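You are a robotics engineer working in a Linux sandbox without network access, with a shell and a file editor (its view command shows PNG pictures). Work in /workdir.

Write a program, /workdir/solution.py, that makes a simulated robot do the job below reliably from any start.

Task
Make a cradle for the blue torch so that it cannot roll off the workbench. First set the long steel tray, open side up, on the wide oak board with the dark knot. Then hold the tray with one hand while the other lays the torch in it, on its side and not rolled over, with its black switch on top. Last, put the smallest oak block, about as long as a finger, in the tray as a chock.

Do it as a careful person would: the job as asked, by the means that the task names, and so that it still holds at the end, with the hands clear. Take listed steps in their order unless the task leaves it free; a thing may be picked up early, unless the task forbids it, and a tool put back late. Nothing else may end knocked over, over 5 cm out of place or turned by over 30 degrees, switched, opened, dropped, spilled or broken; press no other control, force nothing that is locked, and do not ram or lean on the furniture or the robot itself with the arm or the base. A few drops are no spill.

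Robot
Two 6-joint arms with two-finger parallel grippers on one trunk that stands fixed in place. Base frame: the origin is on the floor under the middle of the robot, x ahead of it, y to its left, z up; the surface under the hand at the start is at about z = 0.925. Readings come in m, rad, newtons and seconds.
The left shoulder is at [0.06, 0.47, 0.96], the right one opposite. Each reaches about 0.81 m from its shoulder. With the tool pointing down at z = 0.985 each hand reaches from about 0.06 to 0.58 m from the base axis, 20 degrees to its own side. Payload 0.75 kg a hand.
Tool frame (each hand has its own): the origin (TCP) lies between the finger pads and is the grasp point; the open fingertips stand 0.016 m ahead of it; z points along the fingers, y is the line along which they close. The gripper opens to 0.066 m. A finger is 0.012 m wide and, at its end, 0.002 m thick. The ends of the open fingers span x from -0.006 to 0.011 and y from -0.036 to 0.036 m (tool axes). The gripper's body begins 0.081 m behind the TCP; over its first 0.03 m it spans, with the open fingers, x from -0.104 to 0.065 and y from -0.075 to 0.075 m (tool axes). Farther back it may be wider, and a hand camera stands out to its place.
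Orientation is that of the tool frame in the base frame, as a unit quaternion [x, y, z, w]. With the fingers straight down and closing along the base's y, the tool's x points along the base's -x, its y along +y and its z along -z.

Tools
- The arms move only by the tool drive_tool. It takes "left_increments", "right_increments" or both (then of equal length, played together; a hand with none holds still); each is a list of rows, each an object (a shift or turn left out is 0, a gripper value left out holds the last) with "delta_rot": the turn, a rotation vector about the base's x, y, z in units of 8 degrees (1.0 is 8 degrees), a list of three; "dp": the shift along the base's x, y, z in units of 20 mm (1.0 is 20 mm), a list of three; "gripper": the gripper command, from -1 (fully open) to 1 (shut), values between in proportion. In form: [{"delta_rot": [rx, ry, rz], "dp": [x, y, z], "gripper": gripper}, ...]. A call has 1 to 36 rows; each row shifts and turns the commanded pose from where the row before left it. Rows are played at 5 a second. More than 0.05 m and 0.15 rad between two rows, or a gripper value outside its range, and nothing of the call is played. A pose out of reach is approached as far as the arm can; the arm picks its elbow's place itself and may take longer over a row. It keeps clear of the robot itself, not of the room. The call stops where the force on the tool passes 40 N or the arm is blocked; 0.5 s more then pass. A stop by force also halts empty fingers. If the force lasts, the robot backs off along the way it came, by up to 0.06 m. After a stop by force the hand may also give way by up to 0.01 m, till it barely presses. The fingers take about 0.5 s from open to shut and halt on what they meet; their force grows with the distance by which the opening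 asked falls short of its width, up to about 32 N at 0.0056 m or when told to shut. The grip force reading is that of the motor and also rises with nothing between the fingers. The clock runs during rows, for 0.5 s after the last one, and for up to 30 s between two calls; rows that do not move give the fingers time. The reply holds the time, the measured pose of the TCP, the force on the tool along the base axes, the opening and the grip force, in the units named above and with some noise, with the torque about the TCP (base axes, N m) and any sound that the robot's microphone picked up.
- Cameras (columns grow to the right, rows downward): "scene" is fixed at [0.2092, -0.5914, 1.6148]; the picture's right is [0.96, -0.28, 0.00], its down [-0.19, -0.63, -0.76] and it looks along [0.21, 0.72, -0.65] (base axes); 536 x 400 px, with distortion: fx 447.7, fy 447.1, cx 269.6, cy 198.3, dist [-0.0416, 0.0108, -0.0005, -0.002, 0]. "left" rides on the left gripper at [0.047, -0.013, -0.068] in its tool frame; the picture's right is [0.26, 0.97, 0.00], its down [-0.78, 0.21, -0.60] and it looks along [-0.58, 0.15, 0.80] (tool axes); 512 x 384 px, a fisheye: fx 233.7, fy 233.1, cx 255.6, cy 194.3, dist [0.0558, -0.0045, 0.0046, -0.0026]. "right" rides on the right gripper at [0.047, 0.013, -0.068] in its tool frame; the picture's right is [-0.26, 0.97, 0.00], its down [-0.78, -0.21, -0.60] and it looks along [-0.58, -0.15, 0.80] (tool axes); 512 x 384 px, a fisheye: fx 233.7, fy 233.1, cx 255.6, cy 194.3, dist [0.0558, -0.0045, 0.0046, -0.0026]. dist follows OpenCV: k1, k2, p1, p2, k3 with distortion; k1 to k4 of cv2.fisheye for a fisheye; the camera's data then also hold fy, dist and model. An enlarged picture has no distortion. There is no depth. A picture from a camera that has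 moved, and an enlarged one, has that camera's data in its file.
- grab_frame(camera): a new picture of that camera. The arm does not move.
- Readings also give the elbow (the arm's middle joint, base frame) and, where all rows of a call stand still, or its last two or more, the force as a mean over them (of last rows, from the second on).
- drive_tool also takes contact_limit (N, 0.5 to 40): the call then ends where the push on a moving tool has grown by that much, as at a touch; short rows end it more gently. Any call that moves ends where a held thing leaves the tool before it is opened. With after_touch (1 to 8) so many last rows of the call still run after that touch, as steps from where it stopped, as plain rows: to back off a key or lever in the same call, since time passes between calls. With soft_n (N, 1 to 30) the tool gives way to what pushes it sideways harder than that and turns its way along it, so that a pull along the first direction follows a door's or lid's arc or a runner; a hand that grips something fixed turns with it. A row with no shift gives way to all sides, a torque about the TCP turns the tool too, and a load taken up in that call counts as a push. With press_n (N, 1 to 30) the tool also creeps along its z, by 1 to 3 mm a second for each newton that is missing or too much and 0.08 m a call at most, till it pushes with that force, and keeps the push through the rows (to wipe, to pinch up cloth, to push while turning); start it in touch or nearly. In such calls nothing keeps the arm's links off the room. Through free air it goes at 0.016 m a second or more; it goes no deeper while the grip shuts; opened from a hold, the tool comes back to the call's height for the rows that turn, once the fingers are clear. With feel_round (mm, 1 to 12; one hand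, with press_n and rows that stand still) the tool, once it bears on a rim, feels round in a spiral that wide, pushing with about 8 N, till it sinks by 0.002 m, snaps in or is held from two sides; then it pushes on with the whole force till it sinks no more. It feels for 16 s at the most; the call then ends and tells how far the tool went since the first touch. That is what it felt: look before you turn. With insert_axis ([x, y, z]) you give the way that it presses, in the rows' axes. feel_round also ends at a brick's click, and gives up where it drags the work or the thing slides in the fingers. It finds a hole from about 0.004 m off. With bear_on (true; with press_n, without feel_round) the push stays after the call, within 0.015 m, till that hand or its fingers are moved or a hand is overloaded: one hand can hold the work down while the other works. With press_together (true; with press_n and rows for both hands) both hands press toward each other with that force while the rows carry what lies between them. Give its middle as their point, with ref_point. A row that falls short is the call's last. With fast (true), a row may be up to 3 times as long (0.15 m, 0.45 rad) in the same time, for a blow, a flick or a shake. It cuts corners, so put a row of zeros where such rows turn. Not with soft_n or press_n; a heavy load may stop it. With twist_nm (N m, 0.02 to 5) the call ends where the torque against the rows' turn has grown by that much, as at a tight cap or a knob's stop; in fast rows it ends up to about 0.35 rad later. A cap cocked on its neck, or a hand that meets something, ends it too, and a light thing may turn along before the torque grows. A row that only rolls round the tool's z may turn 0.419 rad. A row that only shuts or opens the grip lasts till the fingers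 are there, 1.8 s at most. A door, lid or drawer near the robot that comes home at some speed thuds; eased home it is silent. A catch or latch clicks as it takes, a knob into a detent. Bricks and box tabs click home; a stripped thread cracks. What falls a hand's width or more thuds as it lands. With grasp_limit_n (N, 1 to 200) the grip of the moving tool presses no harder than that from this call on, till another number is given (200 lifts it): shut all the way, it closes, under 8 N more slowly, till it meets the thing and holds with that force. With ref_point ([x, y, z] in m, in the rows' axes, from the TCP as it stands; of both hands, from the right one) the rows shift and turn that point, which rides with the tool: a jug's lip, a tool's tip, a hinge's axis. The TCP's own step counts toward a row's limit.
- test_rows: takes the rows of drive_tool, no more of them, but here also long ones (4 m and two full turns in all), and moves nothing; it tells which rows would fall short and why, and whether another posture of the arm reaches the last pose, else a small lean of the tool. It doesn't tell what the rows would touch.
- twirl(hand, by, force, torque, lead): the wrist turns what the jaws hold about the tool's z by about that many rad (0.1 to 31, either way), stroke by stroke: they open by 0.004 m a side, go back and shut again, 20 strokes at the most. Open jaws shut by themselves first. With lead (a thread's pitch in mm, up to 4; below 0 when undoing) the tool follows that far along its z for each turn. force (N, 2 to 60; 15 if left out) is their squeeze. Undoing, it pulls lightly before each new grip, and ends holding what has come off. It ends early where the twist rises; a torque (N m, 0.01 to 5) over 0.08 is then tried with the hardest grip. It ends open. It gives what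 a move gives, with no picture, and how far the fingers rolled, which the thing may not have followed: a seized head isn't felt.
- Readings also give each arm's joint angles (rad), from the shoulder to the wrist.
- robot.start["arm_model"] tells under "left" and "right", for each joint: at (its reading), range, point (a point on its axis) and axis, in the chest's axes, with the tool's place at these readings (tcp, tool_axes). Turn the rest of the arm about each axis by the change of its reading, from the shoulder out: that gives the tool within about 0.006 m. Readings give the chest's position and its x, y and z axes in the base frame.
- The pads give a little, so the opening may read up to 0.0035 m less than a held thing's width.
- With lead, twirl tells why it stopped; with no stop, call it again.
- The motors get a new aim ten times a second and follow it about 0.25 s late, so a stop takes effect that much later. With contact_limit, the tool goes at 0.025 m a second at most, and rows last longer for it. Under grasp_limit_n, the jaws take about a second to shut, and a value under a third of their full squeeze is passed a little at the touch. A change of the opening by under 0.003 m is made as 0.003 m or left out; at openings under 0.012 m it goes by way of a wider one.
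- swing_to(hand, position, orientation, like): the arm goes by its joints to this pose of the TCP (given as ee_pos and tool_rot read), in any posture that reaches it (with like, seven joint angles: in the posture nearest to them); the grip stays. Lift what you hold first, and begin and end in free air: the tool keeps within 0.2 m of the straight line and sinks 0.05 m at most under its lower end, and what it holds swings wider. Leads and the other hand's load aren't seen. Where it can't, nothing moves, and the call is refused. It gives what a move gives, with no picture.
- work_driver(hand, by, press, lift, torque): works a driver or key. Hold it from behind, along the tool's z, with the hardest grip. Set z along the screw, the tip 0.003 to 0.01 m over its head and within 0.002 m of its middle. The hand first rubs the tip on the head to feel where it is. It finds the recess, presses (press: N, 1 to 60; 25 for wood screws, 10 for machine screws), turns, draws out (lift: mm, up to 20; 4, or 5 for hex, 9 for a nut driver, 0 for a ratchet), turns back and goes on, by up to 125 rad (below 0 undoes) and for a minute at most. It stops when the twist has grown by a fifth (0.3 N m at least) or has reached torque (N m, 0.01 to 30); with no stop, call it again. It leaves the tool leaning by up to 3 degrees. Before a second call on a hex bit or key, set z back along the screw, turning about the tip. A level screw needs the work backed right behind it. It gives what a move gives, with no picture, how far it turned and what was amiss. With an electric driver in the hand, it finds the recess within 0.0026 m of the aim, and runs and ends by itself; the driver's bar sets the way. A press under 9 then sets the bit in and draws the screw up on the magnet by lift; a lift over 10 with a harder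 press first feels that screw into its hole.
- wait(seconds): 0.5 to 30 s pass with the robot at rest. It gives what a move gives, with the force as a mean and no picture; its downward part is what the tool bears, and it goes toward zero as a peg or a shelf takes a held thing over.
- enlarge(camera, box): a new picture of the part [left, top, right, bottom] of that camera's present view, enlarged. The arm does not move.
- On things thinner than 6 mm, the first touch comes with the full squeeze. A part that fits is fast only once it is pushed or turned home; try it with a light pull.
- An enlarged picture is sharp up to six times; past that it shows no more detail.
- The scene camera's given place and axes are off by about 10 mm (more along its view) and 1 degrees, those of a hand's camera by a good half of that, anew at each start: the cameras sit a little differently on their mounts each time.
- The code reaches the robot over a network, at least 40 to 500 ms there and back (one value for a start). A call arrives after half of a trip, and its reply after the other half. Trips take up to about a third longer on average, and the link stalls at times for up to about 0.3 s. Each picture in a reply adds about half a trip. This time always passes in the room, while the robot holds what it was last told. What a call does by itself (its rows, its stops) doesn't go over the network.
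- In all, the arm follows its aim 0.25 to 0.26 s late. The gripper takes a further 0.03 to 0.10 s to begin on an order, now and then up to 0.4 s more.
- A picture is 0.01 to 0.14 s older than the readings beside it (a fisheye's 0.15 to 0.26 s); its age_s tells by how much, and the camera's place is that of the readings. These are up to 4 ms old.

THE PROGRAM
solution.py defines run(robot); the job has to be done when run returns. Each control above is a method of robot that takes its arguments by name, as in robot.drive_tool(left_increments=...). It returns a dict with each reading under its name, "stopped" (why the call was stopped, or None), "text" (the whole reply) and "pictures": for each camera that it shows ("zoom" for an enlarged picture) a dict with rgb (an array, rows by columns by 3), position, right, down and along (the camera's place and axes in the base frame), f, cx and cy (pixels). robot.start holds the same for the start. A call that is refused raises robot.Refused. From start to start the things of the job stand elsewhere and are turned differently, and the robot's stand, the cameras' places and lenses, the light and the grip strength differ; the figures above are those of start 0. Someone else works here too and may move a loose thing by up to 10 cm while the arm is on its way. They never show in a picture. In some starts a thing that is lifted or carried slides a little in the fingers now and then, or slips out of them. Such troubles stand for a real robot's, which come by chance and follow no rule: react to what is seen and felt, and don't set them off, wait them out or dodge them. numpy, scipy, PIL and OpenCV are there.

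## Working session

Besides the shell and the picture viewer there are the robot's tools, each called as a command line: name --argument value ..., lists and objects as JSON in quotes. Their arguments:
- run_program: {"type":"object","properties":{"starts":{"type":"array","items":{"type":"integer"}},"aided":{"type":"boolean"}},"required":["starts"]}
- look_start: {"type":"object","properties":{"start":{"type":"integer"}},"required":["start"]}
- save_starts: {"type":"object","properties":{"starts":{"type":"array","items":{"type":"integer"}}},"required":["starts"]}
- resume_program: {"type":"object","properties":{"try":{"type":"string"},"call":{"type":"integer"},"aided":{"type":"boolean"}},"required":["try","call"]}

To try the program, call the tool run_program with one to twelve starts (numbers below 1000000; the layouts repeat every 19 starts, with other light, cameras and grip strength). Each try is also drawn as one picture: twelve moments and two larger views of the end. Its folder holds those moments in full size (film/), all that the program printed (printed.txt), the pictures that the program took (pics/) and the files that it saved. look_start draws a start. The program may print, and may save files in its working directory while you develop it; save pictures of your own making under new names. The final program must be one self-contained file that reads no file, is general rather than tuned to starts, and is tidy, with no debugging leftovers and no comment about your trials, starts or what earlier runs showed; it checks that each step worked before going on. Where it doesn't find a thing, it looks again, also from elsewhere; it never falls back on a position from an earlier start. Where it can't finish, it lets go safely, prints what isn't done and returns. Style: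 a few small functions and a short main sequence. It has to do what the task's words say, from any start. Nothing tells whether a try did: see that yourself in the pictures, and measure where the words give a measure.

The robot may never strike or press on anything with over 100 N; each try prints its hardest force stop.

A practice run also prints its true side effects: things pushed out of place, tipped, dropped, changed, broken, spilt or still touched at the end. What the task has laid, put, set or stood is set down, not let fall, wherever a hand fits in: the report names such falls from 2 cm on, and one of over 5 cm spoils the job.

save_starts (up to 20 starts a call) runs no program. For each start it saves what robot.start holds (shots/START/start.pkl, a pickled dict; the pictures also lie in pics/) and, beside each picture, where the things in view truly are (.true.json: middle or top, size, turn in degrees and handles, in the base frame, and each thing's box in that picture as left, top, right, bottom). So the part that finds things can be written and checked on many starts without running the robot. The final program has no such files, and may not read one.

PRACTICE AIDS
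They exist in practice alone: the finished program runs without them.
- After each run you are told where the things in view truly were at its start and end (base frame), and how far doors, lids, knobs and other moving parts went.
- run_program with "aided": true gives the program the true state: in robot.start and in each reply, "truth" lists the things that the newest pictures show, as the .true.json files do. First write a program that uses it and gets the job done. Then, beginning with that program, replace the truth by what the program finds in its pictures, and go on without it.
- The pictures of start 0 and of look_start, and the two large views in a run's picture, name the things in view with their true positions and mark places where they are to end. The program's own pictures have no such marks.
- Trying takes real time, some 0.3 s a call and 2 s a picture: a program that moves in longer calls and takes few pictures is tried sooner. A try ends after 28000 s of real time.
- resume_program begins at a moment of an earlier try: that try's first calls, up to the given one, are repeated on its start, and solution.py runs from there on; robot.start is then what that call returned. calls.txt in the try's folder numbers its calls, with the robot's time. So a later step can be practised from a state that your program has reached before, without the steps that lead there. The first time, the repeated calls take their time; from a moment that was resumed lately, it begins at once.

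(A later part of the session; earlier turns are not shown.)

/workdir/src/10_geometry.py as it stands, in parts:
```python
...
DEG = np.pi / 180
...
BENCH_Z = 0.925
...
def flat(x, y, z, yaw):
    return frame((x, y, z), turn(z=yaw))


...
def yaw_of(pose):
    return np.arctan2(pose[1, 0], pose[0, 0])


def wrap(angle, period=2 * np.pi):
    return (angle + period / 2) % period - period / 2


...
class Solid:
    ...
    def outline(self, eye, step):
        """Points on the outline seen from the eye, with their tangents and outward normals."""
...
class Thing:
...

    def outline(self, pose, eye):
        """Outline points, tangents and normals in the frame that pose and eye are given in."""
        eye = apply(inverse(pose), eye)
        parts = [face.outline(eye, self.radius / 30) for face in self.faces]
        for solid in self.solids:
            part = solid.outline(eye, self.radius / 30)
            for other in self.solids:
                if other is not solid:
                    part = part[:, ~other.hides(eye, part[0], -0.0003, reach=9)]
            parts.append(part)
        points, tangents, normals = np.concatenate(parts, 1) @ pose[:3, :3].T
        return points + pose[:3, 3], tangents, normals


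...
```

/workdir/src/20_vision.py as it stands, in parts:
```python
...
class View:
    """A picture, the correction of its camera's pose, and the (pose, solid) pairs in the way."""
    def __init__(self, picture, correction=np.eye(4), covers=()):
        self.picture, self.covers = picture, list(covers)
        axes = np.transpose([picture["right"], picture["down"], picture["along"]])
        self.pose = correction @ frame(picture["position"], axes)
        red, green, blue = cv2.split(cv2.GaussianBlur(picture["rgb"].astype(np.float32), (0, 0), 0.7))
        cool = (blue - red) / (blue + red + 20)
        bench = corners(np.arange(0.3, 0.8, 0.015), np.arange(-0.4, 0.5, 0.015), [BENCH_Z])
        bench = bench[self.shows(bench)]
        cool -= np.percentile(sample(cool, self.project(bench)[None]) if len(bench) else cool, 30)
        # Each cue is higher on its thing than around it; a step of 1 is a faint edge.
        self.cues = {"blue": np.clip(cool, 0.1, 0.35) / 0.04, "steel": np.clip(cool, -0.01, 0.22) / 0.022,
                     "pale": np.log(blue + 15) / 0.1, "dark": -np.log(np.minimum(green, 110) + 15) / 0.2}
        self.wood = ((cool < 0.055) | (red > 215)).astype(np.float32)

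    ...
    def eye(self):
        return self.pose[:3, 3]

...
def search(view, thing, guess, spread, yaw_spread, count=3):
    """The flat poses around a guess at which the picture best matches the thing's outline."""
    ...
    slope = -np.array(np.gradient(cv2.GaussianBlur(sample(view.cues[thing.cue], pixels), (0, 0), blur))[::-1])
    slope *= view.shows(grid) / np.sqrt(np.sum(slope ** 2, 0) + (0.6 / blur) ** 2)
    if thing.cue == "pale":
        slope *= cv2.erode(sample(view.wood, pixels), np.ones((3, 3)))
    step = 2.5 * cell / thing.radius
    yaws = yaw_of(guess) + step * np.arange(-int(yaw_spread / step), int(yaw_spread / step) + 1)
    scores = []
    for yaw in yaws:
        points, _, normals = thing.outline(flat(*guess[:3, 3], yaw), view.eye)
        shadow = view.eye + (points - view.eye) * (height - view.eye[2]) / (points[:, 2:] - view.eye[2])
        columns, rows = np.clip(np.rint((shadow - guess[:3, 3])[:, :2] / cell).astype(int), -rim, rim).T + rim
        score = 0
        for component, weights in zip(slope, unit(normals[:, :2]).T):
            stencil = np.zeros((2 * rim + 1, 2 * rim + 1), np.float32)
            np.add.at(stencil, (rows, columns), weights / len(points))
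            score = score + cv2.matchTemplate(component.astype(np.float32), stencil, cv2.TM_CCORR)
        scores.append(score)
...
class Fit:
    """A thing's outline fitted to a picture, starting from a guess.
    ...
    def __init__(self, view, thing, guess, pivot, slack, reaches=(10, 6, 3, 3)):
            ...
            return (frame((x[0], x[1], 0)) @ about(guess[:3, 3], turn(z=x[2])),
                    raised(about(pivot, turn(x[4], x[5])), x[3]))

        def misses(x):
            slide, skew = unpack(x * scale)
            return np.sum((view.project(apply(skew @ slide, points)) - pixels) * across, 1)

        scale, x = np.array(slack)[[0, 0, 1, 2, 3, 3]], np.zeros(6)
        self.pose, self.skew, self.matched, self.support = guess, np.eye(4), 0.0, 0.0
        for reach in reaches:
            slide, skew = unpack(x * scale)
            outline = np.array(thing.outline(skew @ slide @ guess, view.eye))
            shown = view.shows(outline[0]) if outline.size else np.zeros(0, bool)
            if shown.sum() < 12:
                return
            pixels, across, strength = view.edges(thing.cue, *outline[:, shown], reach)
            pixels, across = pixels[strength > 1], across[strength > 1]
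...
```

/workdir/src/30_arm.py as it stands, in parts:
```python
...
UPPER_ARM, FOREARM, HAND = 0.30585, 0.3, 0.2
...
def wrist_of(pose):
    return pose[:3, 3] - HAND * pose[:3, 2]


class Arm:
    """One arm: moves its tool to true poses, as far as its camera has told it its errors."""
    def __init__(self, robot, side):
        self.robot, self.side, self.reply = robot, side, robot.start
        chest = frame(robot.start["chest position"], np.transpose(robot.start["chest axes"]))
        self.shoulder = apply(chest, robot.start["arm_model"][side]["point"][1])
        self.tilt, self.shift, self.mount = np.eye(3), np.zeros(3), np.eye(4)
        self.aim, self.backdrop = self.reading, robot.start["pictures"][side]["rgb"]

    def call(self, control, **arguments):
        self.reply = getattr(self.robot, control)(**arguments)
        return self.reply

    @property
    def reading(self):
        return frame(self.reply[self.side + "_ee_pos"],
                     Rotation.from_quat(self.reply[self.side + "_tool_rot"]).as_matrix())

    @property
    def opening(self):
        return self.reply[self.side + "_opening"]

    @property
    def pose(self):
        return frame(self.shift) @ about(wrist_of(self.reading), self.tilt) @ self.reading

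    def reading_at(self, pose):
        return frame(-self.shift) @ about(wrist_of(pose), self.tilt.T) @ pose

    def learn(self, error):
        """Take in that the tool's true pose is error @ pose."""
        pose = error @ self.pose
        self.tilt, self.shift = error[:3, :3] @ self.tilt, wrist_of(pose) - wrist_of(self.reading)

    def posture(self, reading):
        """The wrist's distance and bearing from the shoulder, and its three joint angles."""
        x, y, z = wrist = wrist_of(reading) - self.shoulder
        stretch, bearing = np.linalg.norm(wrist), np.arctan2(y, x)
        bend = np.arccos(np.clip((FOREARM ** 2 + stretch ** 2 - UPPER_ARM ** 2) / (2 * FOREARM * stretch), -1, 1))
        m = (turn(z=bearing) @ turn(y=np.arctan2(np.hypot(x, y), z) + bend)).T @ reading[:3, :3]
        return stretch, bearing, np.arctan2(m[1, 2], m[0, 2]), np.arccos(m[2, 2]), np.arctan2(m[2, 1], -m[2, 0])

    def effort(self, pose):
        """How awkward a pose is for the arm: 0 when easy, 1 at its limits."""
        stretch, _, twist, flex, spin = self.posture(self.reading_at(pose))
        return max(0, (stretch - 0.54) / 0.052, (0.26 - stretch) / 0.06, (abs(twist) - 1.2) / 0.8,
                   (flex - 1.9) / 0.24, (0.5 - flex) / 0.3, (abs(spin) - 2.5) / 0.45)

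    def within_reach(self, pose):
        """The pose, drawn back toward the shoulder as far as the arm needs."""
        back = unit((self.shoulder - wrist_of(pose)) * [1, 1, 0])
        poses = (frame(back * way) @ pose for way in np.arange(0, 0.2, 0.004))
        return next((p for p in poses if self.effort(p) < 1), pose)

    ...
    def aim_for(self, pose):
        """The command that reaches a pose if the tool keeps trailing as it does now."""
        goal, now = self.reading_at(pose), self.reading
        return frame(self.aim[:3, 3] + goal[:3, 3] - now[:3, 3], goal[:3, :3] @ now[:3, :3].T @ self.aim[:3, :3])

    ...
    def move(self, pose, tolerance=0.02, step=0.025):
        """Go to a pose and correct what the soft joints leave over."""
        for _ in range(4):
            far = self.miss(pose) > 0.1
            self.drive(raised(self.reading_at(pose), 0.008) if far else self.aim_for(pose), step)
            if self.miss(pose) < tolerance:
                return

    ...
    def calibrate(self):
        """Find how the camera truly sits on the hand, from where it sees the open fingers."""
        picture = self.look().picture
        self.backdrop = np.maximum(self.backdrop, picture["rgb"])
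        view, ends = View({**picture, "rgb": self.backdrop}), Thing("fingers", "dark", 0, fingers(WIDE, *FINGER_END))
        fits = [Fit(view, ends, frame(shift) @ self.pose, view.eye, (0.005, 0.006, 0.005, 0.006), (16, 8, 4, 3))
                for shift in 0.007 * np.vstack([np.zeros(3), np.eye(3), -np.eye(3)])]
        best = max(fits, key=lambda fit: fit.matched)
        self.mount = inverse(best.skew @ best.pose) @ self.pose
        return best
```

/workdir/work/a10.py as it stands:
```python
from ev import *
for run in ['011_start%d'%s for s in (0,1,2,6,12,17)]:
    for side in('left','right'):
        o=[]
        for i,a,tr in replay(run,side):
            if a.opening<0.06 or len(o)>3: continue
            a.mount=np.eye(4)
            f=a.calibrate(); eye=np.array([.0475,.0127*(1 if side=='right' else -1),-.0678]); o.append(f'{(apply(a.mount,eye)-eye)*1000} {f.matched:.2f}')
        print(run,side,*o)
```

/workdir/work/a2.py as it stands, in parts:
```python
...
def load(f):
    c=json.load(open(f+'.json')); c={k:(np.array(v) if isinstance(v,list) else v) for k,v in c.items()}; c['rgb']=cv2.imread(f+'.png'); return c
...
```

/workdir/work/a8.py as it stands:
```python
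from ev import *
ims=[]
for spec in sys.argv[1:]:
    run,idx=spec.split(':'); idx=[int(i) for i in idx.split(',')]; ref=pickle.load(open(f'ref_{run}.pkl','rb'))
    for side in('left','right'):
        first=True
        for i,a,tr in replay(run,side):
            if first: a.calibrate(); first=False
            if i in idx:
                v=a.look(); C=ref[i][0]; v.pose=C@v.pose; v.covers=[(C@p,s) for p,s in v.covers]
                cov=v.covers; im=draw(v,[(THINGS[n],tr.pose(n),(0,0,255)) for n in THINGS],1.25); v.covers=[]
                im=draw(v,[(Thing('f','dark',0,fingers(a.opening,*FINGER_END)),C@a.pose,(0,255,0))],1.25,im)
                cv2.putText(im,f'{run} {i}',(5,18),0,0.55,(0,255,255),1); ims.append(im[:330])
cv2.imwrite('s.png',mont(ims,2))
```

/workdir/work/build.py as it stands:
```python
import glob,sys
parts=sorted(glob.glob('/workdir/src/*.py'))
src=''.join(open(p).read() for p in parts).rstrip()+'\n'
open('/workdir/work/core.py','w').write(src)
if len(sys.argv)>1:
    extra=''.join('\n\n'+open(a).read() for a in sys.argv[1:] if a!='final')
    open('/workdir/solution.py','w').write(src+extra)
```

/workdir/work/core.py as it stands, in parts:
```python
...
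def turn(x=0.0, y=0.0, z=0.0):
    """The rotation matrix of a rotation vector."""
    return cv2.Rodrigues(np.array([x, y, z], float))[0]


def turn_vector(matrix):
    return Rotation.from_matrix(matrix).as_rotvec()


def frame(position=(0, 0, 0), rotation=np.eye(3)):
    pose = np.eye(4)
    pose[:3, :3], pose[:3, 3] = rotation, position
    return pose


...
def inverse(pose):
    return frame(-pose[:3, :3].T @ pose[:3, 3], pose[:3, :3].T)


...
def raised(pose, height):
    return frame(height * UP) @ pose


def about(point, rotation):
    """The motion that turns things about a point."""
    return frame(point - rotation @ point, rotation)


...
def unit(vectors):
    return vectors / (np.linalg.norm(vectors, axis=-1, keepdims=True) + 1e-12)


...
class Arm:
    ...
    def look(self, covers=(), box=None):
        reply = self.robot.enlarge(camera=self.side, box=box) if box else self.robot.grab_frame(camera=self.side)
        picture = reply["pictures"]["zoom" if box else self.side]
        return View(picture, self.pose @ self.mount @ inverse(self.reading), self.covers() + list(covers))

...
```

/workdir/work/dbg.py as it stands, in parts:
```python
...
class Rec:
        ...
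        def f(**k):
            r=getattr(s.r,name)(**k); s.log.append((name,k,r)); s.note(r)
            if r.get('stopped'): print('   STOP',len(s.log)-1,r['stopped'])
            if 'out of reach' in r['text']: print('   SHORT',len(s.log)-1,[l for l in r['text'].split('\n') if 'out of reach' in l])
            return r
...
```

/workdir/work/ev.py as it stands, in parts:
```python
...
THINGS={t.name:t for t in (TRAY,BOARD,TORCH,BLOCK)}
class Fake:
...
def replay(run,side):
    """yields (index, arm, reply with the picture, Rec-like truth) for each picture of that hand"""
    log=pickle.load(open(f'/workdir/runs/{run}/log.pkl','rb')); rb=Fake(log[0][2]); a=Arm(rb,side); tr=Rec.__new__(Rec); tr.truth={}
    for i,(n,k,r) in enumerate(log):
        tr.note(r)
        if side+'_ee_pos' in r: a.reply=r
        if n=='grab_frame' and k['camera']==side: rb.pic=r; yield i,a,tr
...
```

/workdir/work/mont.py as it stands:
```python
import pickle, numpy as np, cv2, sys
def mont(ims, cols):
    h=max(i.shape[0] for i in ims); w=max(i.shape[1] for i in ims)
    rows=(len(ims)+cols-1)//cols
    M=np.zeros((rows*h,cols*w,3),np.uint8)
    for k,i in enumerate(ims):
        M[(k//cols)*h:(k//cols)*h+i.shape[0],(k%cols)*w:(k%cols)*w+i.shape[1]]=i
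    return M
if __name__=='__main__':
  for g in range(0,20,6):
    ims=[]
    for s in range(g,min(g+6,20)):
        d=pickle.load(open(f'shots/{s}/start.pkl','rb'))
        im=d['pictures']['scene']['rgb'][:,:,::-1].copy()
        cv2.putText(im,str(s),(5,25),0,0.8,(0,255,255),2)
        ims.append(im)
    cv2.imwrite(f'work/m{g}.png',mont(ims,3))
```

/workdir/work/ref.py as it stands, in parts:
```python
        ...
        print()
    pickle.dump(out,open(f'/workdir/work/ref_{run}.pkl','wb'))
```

View /workdir/work/s.png

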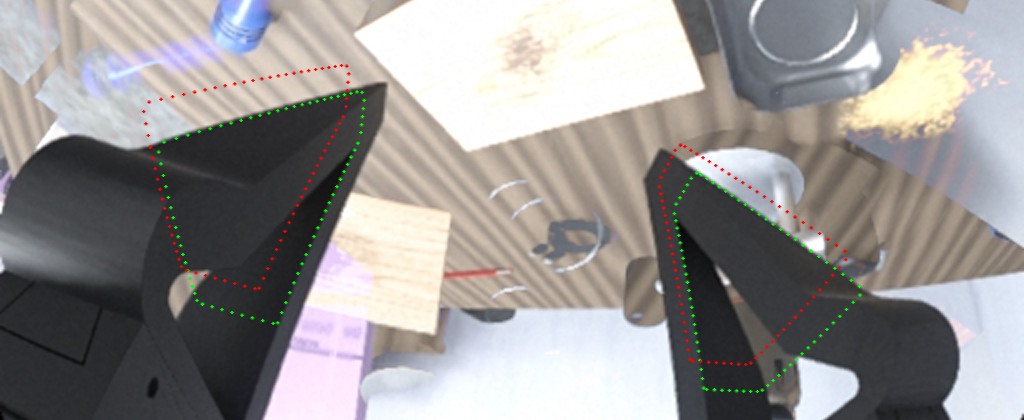

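```bash
cd /workdir; python3 - <<'E'
p='/workdir/src/20_vision.py'; s=open(p).read()
s=s.replace('''-np.log(np.minimum(green, 110) + 15) / 0.2}''','''-np.clip(green, 60, 110) / 12}''')
open(p,'w').write(s)
p='/workdir/src/30_arm.py'; s=open(p).read()
i=s.index("        fits = [Fit(view, ends")
s=s[:i]+'''        fit = Fit(view, ends, self.pose, view.eye, (0.007, 0.006, 0.007, 0.006), (30, 20, 10, 5, 3))
        self.mount = inverse(fit.skew @ fit.pose) @ self.pose
        return fit
'''
open(p,'w').write(s)
E
python3 work/build.py; cd work; python3 a10.py; cat > a12.py <<'E'
from ev import *
o=[]
for st in range(60):
    r=pickle.load(open(f'/workdir/shots/{st}/start.pkl','rb'))
    for h in('left','right'):
        a=Arm(Fake(r),h); a.robot.pic=r; f=a.calibrate(); o.append(round(f.matched*100))
print(sorted(o))
E
python3 a12.py
```

```text
011_start0 left [ 0.7 -6.7 -0.2] 0.64 [ 0.4 -6.8 -0.4] 0.68
011_start0 right [-7.9 -1.7  3.8] 0.68 [-7.9 -1.2  4.1] 0.68 [-8.3 -1.5  4. ] 0.68 [-7.8 -1.2  4.3] 0.68
011_start1 left [ 0.3  1.7 -4.2] 0.66 [-0.1  1.8 -3.6] 0.68
011_start1 right [ 1.3  3.6 -1.1] 0.68 [ 1.5  3.9 -1.2] 0.68 [ 1.2  2.7 -0.9] 0.68 [ 1.2  2.8 -0.9] 0.68
011_start2 left [-0.2  0.3  2.2] 0.68 [-0.4  0.1  2.3] 0.68
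011_start2 right [-2.1 -2.   0.4] 0.68 [-2.1 -1.7  1.2] 0.68 [-2.6 -1.7  1.1] 0.68 [-2.8 -1.5  0.8] 0.68
011_start6 left [  9.6  -4.7 -13.8] 0.67 [  9.6  -4.7 -13.4] 0.68
011_start6 right [-2.   1.1 -7. ] 0.68 [-1.9  0.7 -6.9] 0.68 [-1.3  1.  -6.9] 0.68 [-1.5  1.  -6.7] 0.68
011_start12 left [-4.3 -1.3  1.4] 0.68 [-4.2 -1.7  1.9] 0.67
011_start12 right [-6.1 -6.2  1.6] 0.68 [-5.8 -6.2  1.6] 0.68 [-5.8 -6.2  1.7] 0.68 [-5.5 -6.5  1.8] 0.68
011_start17 left [ 1.5 -2.2 -6.3] 0.68 [ 1.3 -2.3 -5.9] 0.68
011_start17 right [ 5.  -0.9 -2.4] 0.67 [ 5.1 -0.9 -2. ] 0.68 [ 4.1 -0.3 -1.8] 0.68 [ 4.2 -0.3 -2. ] 0.68
[26, 41, 44, 44, 47, 47, 47, 48, 49, 49, 49, 49, 50, 50, 51, 51, 52, 53, 53, 53, 53, 54, 54, 54, 54, 55, 55, 55, 55, 55, 56, 57, 57, 57, 57, 59, 59, 60, 60, 61, 61, 61, 61, 61, 61, 61, 62, 62, 62, 62, 62, 63, 63, 63, 63, 63, 64, 64, 64, 64, 64, 64, 64, 64, 64, 64, 64, 65, 65, 65, 65, 65, 66, 66, 66, 66, 66, 66, 66, 66, 66, 66, 66, 66, 66, 66, 66, 66, 66, 66, 66, 66, 66, 67, 67, 67, 67, 67, 67, 67, 67, 67, 67, 67, 67, 68, 68, 68, 68, 68, 68, 68, 68, 68, 68, 68, 68, 68, 69, 69]
```

```bash
cd /workdir && sed -n '/def look/,$p' src/30_arm.py && ls runs src && cd work && (python3 ref.py 011_start0 011_start1 011_start2 > o1.txt & python3 ref.py 011_start6 011_start12 011_start17 > o2.txt; wait; grep -c . o1.txt o2.txt)
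```

```text
    def look(self, covers=(), box=None):
        reply = self.robot.enlarge(camera=self.side, box=box) if box else self.robot.grab_frame(camera=self.side)
        picture = reply["pictures"]["zoom" if box else self.side]
        return View(picture, self.pose @ self.mount @ inverse(self.reading), self.covers() + list(covers))

    def calibrate(self):
        """Find how the camera truly sits on the hand, from where it sees the open fingers."""
        picture = self.look().picture
        self.backdrop = np.maximum(self.backdrop, picture["rgb"])
        view, ends = View({**picture, "rgb": self.backdrop}), Thing("fingers", "dark", 0, fingers(WIDE, *FINGER_END))
        fit = Fit(view, ends, self.pose, view.eye, (0.007, 0.006, 0.007, 0.006), (30, 20, 10, 5, 3))
        self.mount = inverse(fit.skew @ fit.pose) @ self.pose
        return fit
runs:
002_start14
003_start18
004_start18
007_start18
007_start7
008_start18
009_start18
010_start18
011_start0
011_start1
011_start12
011_start17
011_start2
011_start6

src:
10_geometry.py
20_vision.py
30_arm.py
o1.txt:12
o2.txt:12
```

```bash
cd /workdir && python3 - <<'E'
p='/workdir/src/30_arm.py'; s=open(p).read()
a=s.index("    @property\n    def pose(self):"); b=s.index("    def effort(self, pose):")
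s=s[:a]+'''    @property
    def pose(self):
        return self.corrected(self.reading)

    def corrected(self, reading, sign=1):
        """The true pose at a reading or, with sign -1, the reading at a true pose."""
        error = turn(*sign * self.wrist_axes(reading) @ self.offsets)
        return raised(about(wrist_of(reading), error) @ reading, sign * self.rise)

    def learn(self, error):
        """Take in that the tool's true pose is error @ pose, in height and orientation."""
        true = error @ self.pose
        self.offsets += np.linalg.solve(self.wrist_axes(self.reading), turn_vector(error[:3, :3]))
        self.rise += true[2, 3] - self.pose[2, 3]

    def forearm(self, reading):
        """The forearm's axes (z along it), and the wrist's distance and bearing from the shoulder."""
        x, y, z = wrist = wrist_of(reading) - self.shoulder
        stretch, bearing = np.linalg.norm(wrist), np.arctan2(y, x)
        bend = np.arccos(np.clip((FOREARM ** 2 + stretch ** 2 - UPPER_ARM ** 2) / (2 * FOREARM * stretch), -1, 1))
        return turn(z=bearing) @ turn(y=np.arctan2(np.hypot(x, y), z) + bend), stretch, bearing

    def wrist_axes(self, reading):
        along, tool = self.forearm(reading)[0][:, 2], reading[:3, 2]
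        return np.transpose([along, unit(np.cross(along, tool)), tool])

    def posture(self, reading):
        """The wrist's distance and bearing from the shoulder, and its three joint angles."""
        axes, stretch, bearing = self.forearm(reading)
        m = axes.T @ reading[:3, :3]
        return stretch, bearing, np.arctan2(m[1, 2], m[0, 2]), np.arccos(m[2, 2]), np.arctan2(m[2, 1], -m[2, 0])

'''+s[b:]
s=s.replace("self.tilt, self.shift, self.mount = np.eye(3), np.zeros(3), np.eye(4)","self.offsets, self.rise, self.mount = np.zeros(3), 0.0, np.eye(4)")
s=s.replace("self.posture(self.reading_at(pose))","self.posture(self.corrected(pose, -1))")
s=s.replace('''        goal, now = self.reading_at(pose), self.reading
        return frame(self.aim[:3, 3] + goal[:3, 3] - now[:3, 3], goal[:3, :3] @ now[:3, :3].T @ self.aim[:3, :3])''','''        now = self.pose
        return frame(self.aim[:3, 3] + pose[:3, 3] - now[:3, 3], pose[:3, :3] @ now[:3, :3].T @ self.aim[:3, :3])''')
s=s.replace("raised(self.reading_at(pose), 0.008)","raised(self.corrected(pose, -1), 0.008)")
open(p,'w').write(s)
E
python3 work/build.py; python3 work/t_scene.py > work/o.txt; grep -c BAD work/o.txt; python3 - <<'E'
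import re,numpy as np
L=open('/workdir/work/o.txt').read()
for n in('tray','board','torch','block'):
    m=np.array([[float(x) for x in t] for t in re.findall(n+r' ok +(\d+) +(-?\d+) ([\d.]+)/([\d.]+) \((?:([\d.]+))',L)])
    print(n,len(m),'pos',np.percentile(m[:,0],[50,100]),'yaw sd',m[:,1].std().round(1),abs(m[:,1]).max(),'score',np.percentile(m[:,2],[0,50]),'matched',np.percentile(m[:,3],[0,50]),'margin',(m[:,2]-m[:,4]).min().round(2))
E
```

```text
4
tray 13 pos [14. 36.] yaw sd 0.9 2.0 score [0.67 0.78] matched [0.65 0.83] margin 0.13
board 20 pos [15. 41.] yaw sd 0.5 1.0 score [0.48 0.75] matched [0.7   0.805] margin 0.08
torch 52 pos [19. 52.] yaw sd 1.2 5.0 score [0.71 0.88] matched [0.53 0.93] margin 0.02
block 56 pos [14. 55.] yaw sd 1.3 6.0 score [0.53  0.745] matched [0.52 0.72] margin 0.01
```

```bash
cd /workdir && python3 - <<'E'
p='/workdir/src/10_geometry.py'; s=open(p).read()
s=s.replace('''    def outline(self, pose, eye):
        """Outline points, tangents and normals in the frame that pose and eye are given in."""''','''    def outline(self, pose, eye, whole=True):
        """Outline points, tangents and normals; unless whole, only those of its bright faces."""''')
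s=s.replace('''        for solid in self.solids:
            part = solid.outline''','''        for solid in self.solids if whole or not parts else ():
            part = solid.outline''')
open(p,'w').write(s)
p='/workdir/src/20_vision.py'; s=open(p).read()
s=s.replace("thing.outline(flat(*guess[:3, 3], yaw), view.eye)","thing.outline(flat(*guess[:3, 3], yaw), view.eye, whole=False)")
s=s.replace("self.pose, self.skew, self.matched, self.support = guess, np.eye(4), 0.0, 0.0","self.pose, self.skew, self.matched, self.support, self.strain = guess, np.eye(4), 0.0, 0.0, 0.0")
open(p,'w').write(s)
E
python3 work/build.py; cd work; cat > a13.py <<'E'
from ev import *
import time
def spot(v,th,guess,pivot,slack):
    c=search(v,th,guess,(0.17,0.17),th.period/2,4)
    return sorted([(Fit(v,th,p,pivot,slack,(12,8,5,3,3)),sc) for sc,p in c],key=lambda t:-t[0].matched)
for run in sys.argv[1:]:
    log=pickle.load(open(f'/workdir/runs/{run}/log.pkl','rb')); ref=pickle.load(open(f'ref_{run}.pkl','rb'))
    sv=View(log[0][2]['pictures']['scene']); scene={}
    for n,th in THINGS.items():
        p=search(sv,th,flat(0.52,0,BENCH_Z,0),(0.3,0.52),th.period/2,1)[0][1]; scene[n]=Fit(sv,th,p,sv.eye,(0.01,0.1,0.015,0.012),(3,2,2)).pose
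    for side in('left','right'):
        W=dict(scene); prev=None
        for i,a,tr in replay(run,side):
            n=log[i][1]['tag']; th=THINGS[n]; first=prev is None
            if first: a.calibrate()
            v=a.look(); t0=time.time(); extra=''
            slack=(0.02,0.1,0.012,0.06) if first else (0.02,0.1,0.005,0.015 if n!=prev and n=='tray' else 0.004)
            if n!=prev:
                F=spot(v,th,W[n],a.pose[:3,3],slack); f=F[0][0]
                others=[g for g in F if np.linalg.norm(g[0].pose[:3,3]-f.pose[:3,3])>0.012 or abs(wrap(yaw_of(g[0].pose)-yaw_of(f.pose),th.period))>.3]
                extra=f'score {F[0][1]:.2f} '+(f'other {others[0][0].matched:.2f}/{others[0][0].support:.2f}/{others[0][1]:.2f} {time.time()-t0:.1f}s' if others else '')
            else: f=Fit(v,th,W[n],a.pose[:3,3],slack,(16,10,6,3,3))
            rel=inverse(a.pose)@f.skew@f.pose; err=inverse(f.skew)
            if first: err=about(a.pose[:3,3],turn(z=wrap(yaw_of(scene[n])-yaw_of(f.pose),th.period)))@err
            a.learn(err); new=a.pose@rel; new=flat(*new[:2,3],BENCH_Z,yaw_of(new)); moved=np.linalg.norm(new[:2,3]-W[n][:2,3]); W[n]=new
            true=ref[i][0]@a.reading; T=tr.pose(n); mine=true@inverse(a.pose)@W[n]
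            print(run[4:],side[0],i,n,f'm {f.matched:.2f} s {f.support:.2f} str {f.strain:.1f} moved {moved*1000:.0f} err',(mine-T)[:3,3]*1000,f'{wrap(yaw_of(mine)-yaw_of(T),th.period)/DEG:.0f} arm',turn_vector(a.pose[:3,:3]@true[:3,:3].T)/DEG,extra)
            prev=n
E
(python3 a13.py 011_start0 011_start1 011_start2 > o1.txt & python3 a13.py 011_start6 011_start12 011_start17 > o2.txt; wait; cat o1.txt o2.txt)
```

```text
start0 l 2 board m 0.84 s 0.86 str 0.4 moved 10 err [ 0.4 -0.7 -0.6] -0 arm [0.5 0.2 0.6] score 0.92 other 0.83/0.84/0.54 0.8s
start0 l 4 tray m 0.90 s 0.92 str 0.5 moved 17 err [-1.7  1.4  4.6] -1 arm [-3.8 -1.4  0.7] score 0.60 
start0 l 9 tray m 0.52 s 0.92 str 0.1 moved 3 err [-3.1  0.2  0.8] 0 arm [-0.2  0.5 -0.3] 
start0 l 11 tray m 0.44 s 0.99 str 0.2 moved 2 err [-3.8  0.2  0.2] 0 arm [-0.1  1.1 -0.2] 
start0 r 6 board m 0.78 s 0.88 str 1.4 moved 15 err [ 6.6  2.5 -3.2] 1 arm [-1.6 -1.5 -0.6] score 0.49 other 0.57/0.63/0.49 0.7s
start0 r 14 torch m 1.00 s 1.00 str 0.1 moved 10 err [-0.3  0.8 -1.4] 0 arm [-1.6 -1.6 -0.3] score 0.95 other 0.41/0.41/0.60 0.9s
start0 r 16 torch m 0.19 s 0.29 str 0.3 moved 2 err [-71.  -34.5  -1.8] -5 arm [-2.4 -3.2 -1.1] 
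start0 r 18 torch m 0.10 s 0.33 str 0.3 moved 5 err [-81.9 -33.1   0.2] -11 arm [-1.8 -1.4 -0.2] 
start0 r 20 torch m 0.08 s 0.27 str 0.1 moved 5 err [-83.9 -30.5   1.5] -13 arm [-1.8 -1.4 -0.2] 
start0 r 23 block m 0.80 s 0.80 str 0.2 moved 7 err [ 0.1  0.4 -0.7] 1 arm [-1.  -1.2 -0.8] score 0.93 other 0.45/0.45/0.54 0.3s
start0 r 25 block m 1.00 s 1.00 str 0.6 moved 7 err [ 0.2  0.5 -0.8] 0 arm [-1.6 -0.2 -0.6] 
start0 r 27 block m 1.00 s 1.00 str 0.5 moved 1 err [ 0.1  0.5 -0.5] -0 arm [-1.6  0.2 -0.4] 
start0 r 30 block m 1.00 s 1.00 str 1.0 moved 2 err [ 0.1  0.5 -0.3] -0 arm [-1.5  0.1 -0.1] 
start1 l 2 board m 0.87 s 0.87 str 0.2 moved 26 err [ 4.7 -1.2 -2.5] -1 arm [ 0.9 -1.9  0.7] score 0.55 other 0.68/0.68/0.52 0.7s
start1 l 4 tray m 0.94 s 0.94 str 0.9 moved 23 err [-0.2 -0.   0. ] -1 arm [ 1.3 -0.8  1.1] score 0.94 other 0.52/0.58/0.58 0.7s
start1 l 9 tray m 0.53 s 0.94 str 0.8 moved 3 err [-0.5  0.   1.1] 0 arm [ 0.3 -0.6 -0.5] 
start1 l 11 tray m 0.45 s 0.94 str 0.1 moved 3 err [ 2.5 -0.2 -0.3] -0 arm [ 0.6 -0.8 -0.7] 
start1 r 6 board m 0.96 s 0.97 str 0.8 moved 23 err [ 0.2  0.5 -0.6] -0 arm [-0.6  0.  -0.3] score 0.61 other 0.85/0.86/0.61 0.6s
start1 r 14 torch m 0.86 s 1.00 str 0.1 moved 9 err [ 0.1  0.4 -0.2] 0 arm [-0.1  0.1 -0. ] score 0.82 other 0.46/0.52/0.62 1.0s
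start1 r 16 torch m 0.73 s 1.00 str 0.6 moved 4 err [-1.4  1.7 -1.1] -0 arm [ 1.1 -1.   0.3] 
start1 r 18 torch m 0.00 s 0.00 str 0.0 moved 0 err [-36.2 -71.9   1.3] 15 arm [ 1.9  0.2 -0.7] 
start1 r 20 torch m 0.00 s 0.00 str 0.0 moved 0 err [-40.8 -80.5   1.4] 14 arm [ 0.8 -0.3  0.5] 
start1 r 23 block m 0.78 s 0.78 str 0.2 moved 18 err [-0.7 -0.3  1. ] 1 arm [-0.6  0.5 -0.2] score 0.92 other 0.35/0.40/0.60 0.3s
start1 r 25 block m 0.84 s 0.84 str 0.5 moved 3 err [-0.8 -1.2  1.4] -0 arm [ 0.9 -0.3  0.8] 
start1 r 27 block m 0.78 s 0.93 str 0.7 moved 1 err [ 0.4  0.2 -0.5] -0 arm [0.6 0.2 0.5] 
start1 r 29 block m 0.80 s 0.92 str 0.6 moved 1 err [-0.1 -0.1  0.1] -0 arm [0.5 0.2 0.6] 
start2 l 2 board m 0.86 s 0.87 str 1.2 moved 14 err [ 0.1 -0.2 -0.3] -0 arm [ 0.2 -0.   0.7] score 0.81 other 0.49/0.52/0.47 0.7s
start2 l 4 tray m 0.94 s 0.94 str 0.4 moved 29 err [-0.8  1.2  2.3] -1 arm [ 0.3 -1.   1.2] score 0.95 other 0.55/0.66/0.60 0.5s
start2 l 9 tray m 0.60 s 0.94 str 0.5 moved 2 err [-1.  -0.1  0.6] -0 arm [ 0.5 -0.2  0.3] 
start2 l 11 tray m 0.50 s 0.99 str 0.1 moved 2 err [-3.3  0.3  1.3] 0 arm [-1.2 -0.1 -0.1] 
start2 r 6 board m 0.88 s 0.96 str 0.8 moved 10 err [ 0.7  0.8 -1. ] 0 arm [-0.3  0.3  0.2] score 0.79 other 0.50/0.52/0.61 0.7s
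start2 r 14 torch m 0.99 s 0.99 str 0.1 moved 11 err [-0.3  0.1  0.7] 1 arm [-0.8 -1.   0.4] score 0.93 other 0.57/0.57/0.58 1.0s
start2 r 16 torch m 0.59 s 0.98 str 0.1 moved 7 err [-0.8 -0.9 -2.4] 1 arm [ 2.8  2.6 -0.2] 
start2 r 18 torch m 0.41 s 0.61 str 0.1 moved 8 err [-29.3  13.1  -2.3] 0 arm [-1.2  2.7  1.4] 
start2 r 20 torch m 0.11 s 0.27 str 0.2 moved 8 err [-55.5  33.7  -3.1] 0 arm [-4.   3.7 -0.5] 
start2 r 23 block m 0.96 s 0.96 str 0.2 moved 14 err [ 1.6  1.  -2.2] 0 arm [-1.1  0.1  0. ] score 0.92 other 0.46/0.46/0.51 0.3s
start2 r 25 block m 0.99 s 1.00 str 0.4 moved 2 err [ 0.5 -0.2 -0.4] -0 arm [1.1 1.2 0.5] 
start2 r 27 block m 1.00 s 1.00 str 0.4 moved 1 err [ 0.7 -0.3 -0.5] -0 arm [1.1 1.6 0.2] 
start2 r 29 block m 1.00 s 1.00 str 0.4 moved 1 err [ 0.1  0.1 -0.1] 0 arm [-0.3  0.2  0.1] 
start6 l 2 board m 0.80 s 0.80 str 1.2 moved 30 err [ 0.5  0.1 -0.5] -1 arm [0.5 0.3 0.3] score 0.75 other 0.71/0.71/0.66 0.8s
start6 l 4 tray m 0.80 s 0.80 str 0.6 moved 21 err [-0.4  0.5  0.8] -1 arm [ 0.3 -0.4  0.7] score 0.62 other 0.48/0.50/0.56 0.7s
start6 l 9 tray m 0.53 s 0.92 str 0.3 moved 7 err [-4.6 -0.1  1.7] -0 arm [ 0.7  0.2 -0.1] 
start6 l 11 tray m 0.49 s 0.94 str 0.3 moved 1 err [-4.6  0.   1.5] 0 arm [ 0.4  0.2 -0.3] 
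start6 r 6 board m 0.87 s 0.90 str 1.2 moved 33 err [ 1.1  0.7 -1.5] 0 arm [-0.2  0.5 -0.6] score 0.80 other 0.44/0.44/0.58 0.7s
start6 r 14 torch m 0.92 s 0.97 str 0.5 moved 32 err [ 0.   0.4 -1.3] 1 arm [-0.1 -0.7  0. ] score 0.88 other 0.40/0.45/0.58 1.1s
start6 r 16 torch m 0.71 s 1.00 str 0.4 moved 5 err [ 0.2 -0.1 -1.9] 1 arm [2.1 0.8 0.3] 
start6 r 18 torch m 0.73 s 0.98 str 0.3 moved 0 err [ 0.1  0.2 -1.8] 1 arm [2.  0.7 0.3] 
start6 r 20 torch m 0.68 s 0.89 str 0.3 moved 1 err [ 0.1  0.6 -2.8] 0 arm [3.2 1.2 0.4] 
start6 r 23 block m 0.82 s 0.82 str 1.0 moved 161 err [182.9 -45.7  -6.2] 2 arm [10.8 -2.5 -0.5] score 0.57 other 0.73/0.73/0.91 0.3s
start6 r 25 block m 0.47 s 0.47 str 0.0 moved 5 err [188.3 -37.5 -13.6] 2 arm [-0.4 -0.9 -0.2] 
start6 r 27 block m 0.47 s 0.47 str 0.2 moved 2 err [186.8 -37.1 -13.6] 2 arm [-0.2 -0.8 -0.1] 
start6 r 29 block m 0.49 s 0.49 str 1.0 moved 10 err [196.7 -38.5 -19.6] 2 arm [-0.3 -1.1 -0.2] 
start12 l 2 board m 0.80 s 0.81 str 1.2 moved 13 err [-0.1  0.   0.1] -0 arm [ 0.  -0.1  0.9] score 0.73 other 0.70/0.71/0.51 0.7s
start12 l 4 tray m 0.92 s 0.92 str 0.5 moved 15 err [-0.3  0.2  0.6] 0 arm [-0.1  0.1  0.8] score 0.94 other 0.49/0.57/0.55 0.7s
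start12 l 9 tray m 0.48 s 0.93 str 0.2 moved 4 err [-1.5 -0.1  0.7] 0 arm [0.4 0.1 0.8] 
start12 l 11 tray m 0.44 s 0.96 str 0.1 moved 1 err [ 0.2 -0.   1.1] 0 arm [ 0.2 -0.9  0.6] 
start12 r 6 board m 0.92 s 0.98 str 1.3 moved 22 err [ 1.2  1.  -1.4] -0 arm [-0.4  0.3  0.8] score 0.84 other 0.79/0.85/0.62 0.8s
start12 r 14 torch m 1.00 s 1.00 str 0.1 moved 21 err [-0.7 -0.3  0.1] 0 arm [-0.1  0.   1. ] score 0.95 other 0.48/0.48/0.59 1.0s
start12 r 16 torch m 0.64 s 0.94 str 0.2 moved 2 err [-1.6 -0.7  0.8] 0 arm [-0.2 -0.3  0.9] 
start12 r 18 torch m 0.65 s 0.95 str 0.1 moved 0 err [-2.  -0.8  0.5] 0 arm [-0.4 -0.2  0.9] 
start12 r 20 torch m 0.71 s 1.00 str 0.3 moved 2 err [-0.5 -0.1  0. ] -0 arm [-0.3 -0.1  0.9] 
start12 r 23 block m 0.79 s 0.79 str 0.3 moved 22 err [ 0.6  0.2 -1.5] 0 arm [-0.5  0.3  1.1] score 0.47 other 0.41/0.41/0.46 0.3s
start12 r 25 block m 0.85 s 1.00 str 0.3 moved 2 err [ 0.1 -0.2  0.2] -0 arm [0.4 0.6 1.2] 
start12 r 27 block m 0.94 s 1.00 str 0.1 moved 1 err [ 0.2 -0.2  0. ] -0 arm [0.5 0.6 1.3] 
start12 r 29 block m 1.00 s 1.00 str 0.1 moved 0 err [ 0.3 -0.1 -0.1] -0 arm [0.3 0.6 1.3] 
start17 l 2 board m 0.78 s 0.80 str 0.5 moved 17 err [ 0.2 -0.3 -0.4] -0 arm [0.1 0.2 1.1] score 0.91 other 0.74/0.76/0.57 0.8s
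start17 l 4 tray m 0.97 s 0.97 str 0.3 moved 18 err [-0.8  1.6  5.4] -2 arm [-4.1 -3.4  1.7] score 0.95 other 0.48/0.55/0.55 0.7s
start17 l 9 tray m 0.51 s 0.97 str 0.4 moved 2 err [-3.1  0.2  0.1] -0 arm [-0.2  0.5  0.3] 
start17 l 11 tray m 0.42 s 0.92 str 0.2 moved 2 err [-5.9  0.2  0.4] 0 arm [-0.4  1.5  0.3] 
start17 r 6 board m 0.93 s 0.93 str 0.6 moved 14 err [ 1.4  1.6 -1.4] -0 arm [-0.5  0.4  1.2] score 0.58 other 0.84/0.84/0.64 0.6s
start17 r 14 torch m 0.92 s 0.99 str 0.0 moved 16 err [ 0.5  0.8 -1.8] -0 arm [0.1 0.5 1.4] score 0.88 other 0.49/0.49/0.64 0.9s
start17 r 16 torch m 0.69 s 1.00 str 0.1 moved 7 err [ 1.5 -0.8 -1.5] 0 arm [-0.7  0.7  1. ] 
start17 r 18 torch m 0.72 s 0.92 str 0.4 moved 3 err [ 2.4 -2.1 -2.2] 0 arm [-0.   0.5  0.8] 
start17 r 20 torch m 0.71 s 0.86 str 0.5 moved 1 err [ 2.7 -2.5 -2.5] 1 arm [-0.1  0.7  0.7] 
start17 r 23 block m 0.79 s 0.79 str 0.5 moved 18 err [ 1.6  0.5 -1.9] 0 arm [0.4 0.6 1. ] score 0.56 other 0.32/0.32/0.53 0.3s
start17 r 25 block m 0.99 s 0.99 str 0.4 moved 2 err [-0.  -0.3  0.2] -0 arm [0.8 0.1 1. ] 
start17 r 27 block m 1.00 s 1.00 str 0.1 moved 1 err [ 0.2 -0.2 -0.1] -0 arm [0.8 0.6 1. ] 
start17 r 29 block m 1.00 s 1.00 str 0.1 moved 0 err [ 0.5 -0.  -0.3] -0 arm [0.6 0.9 1. ] 
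```

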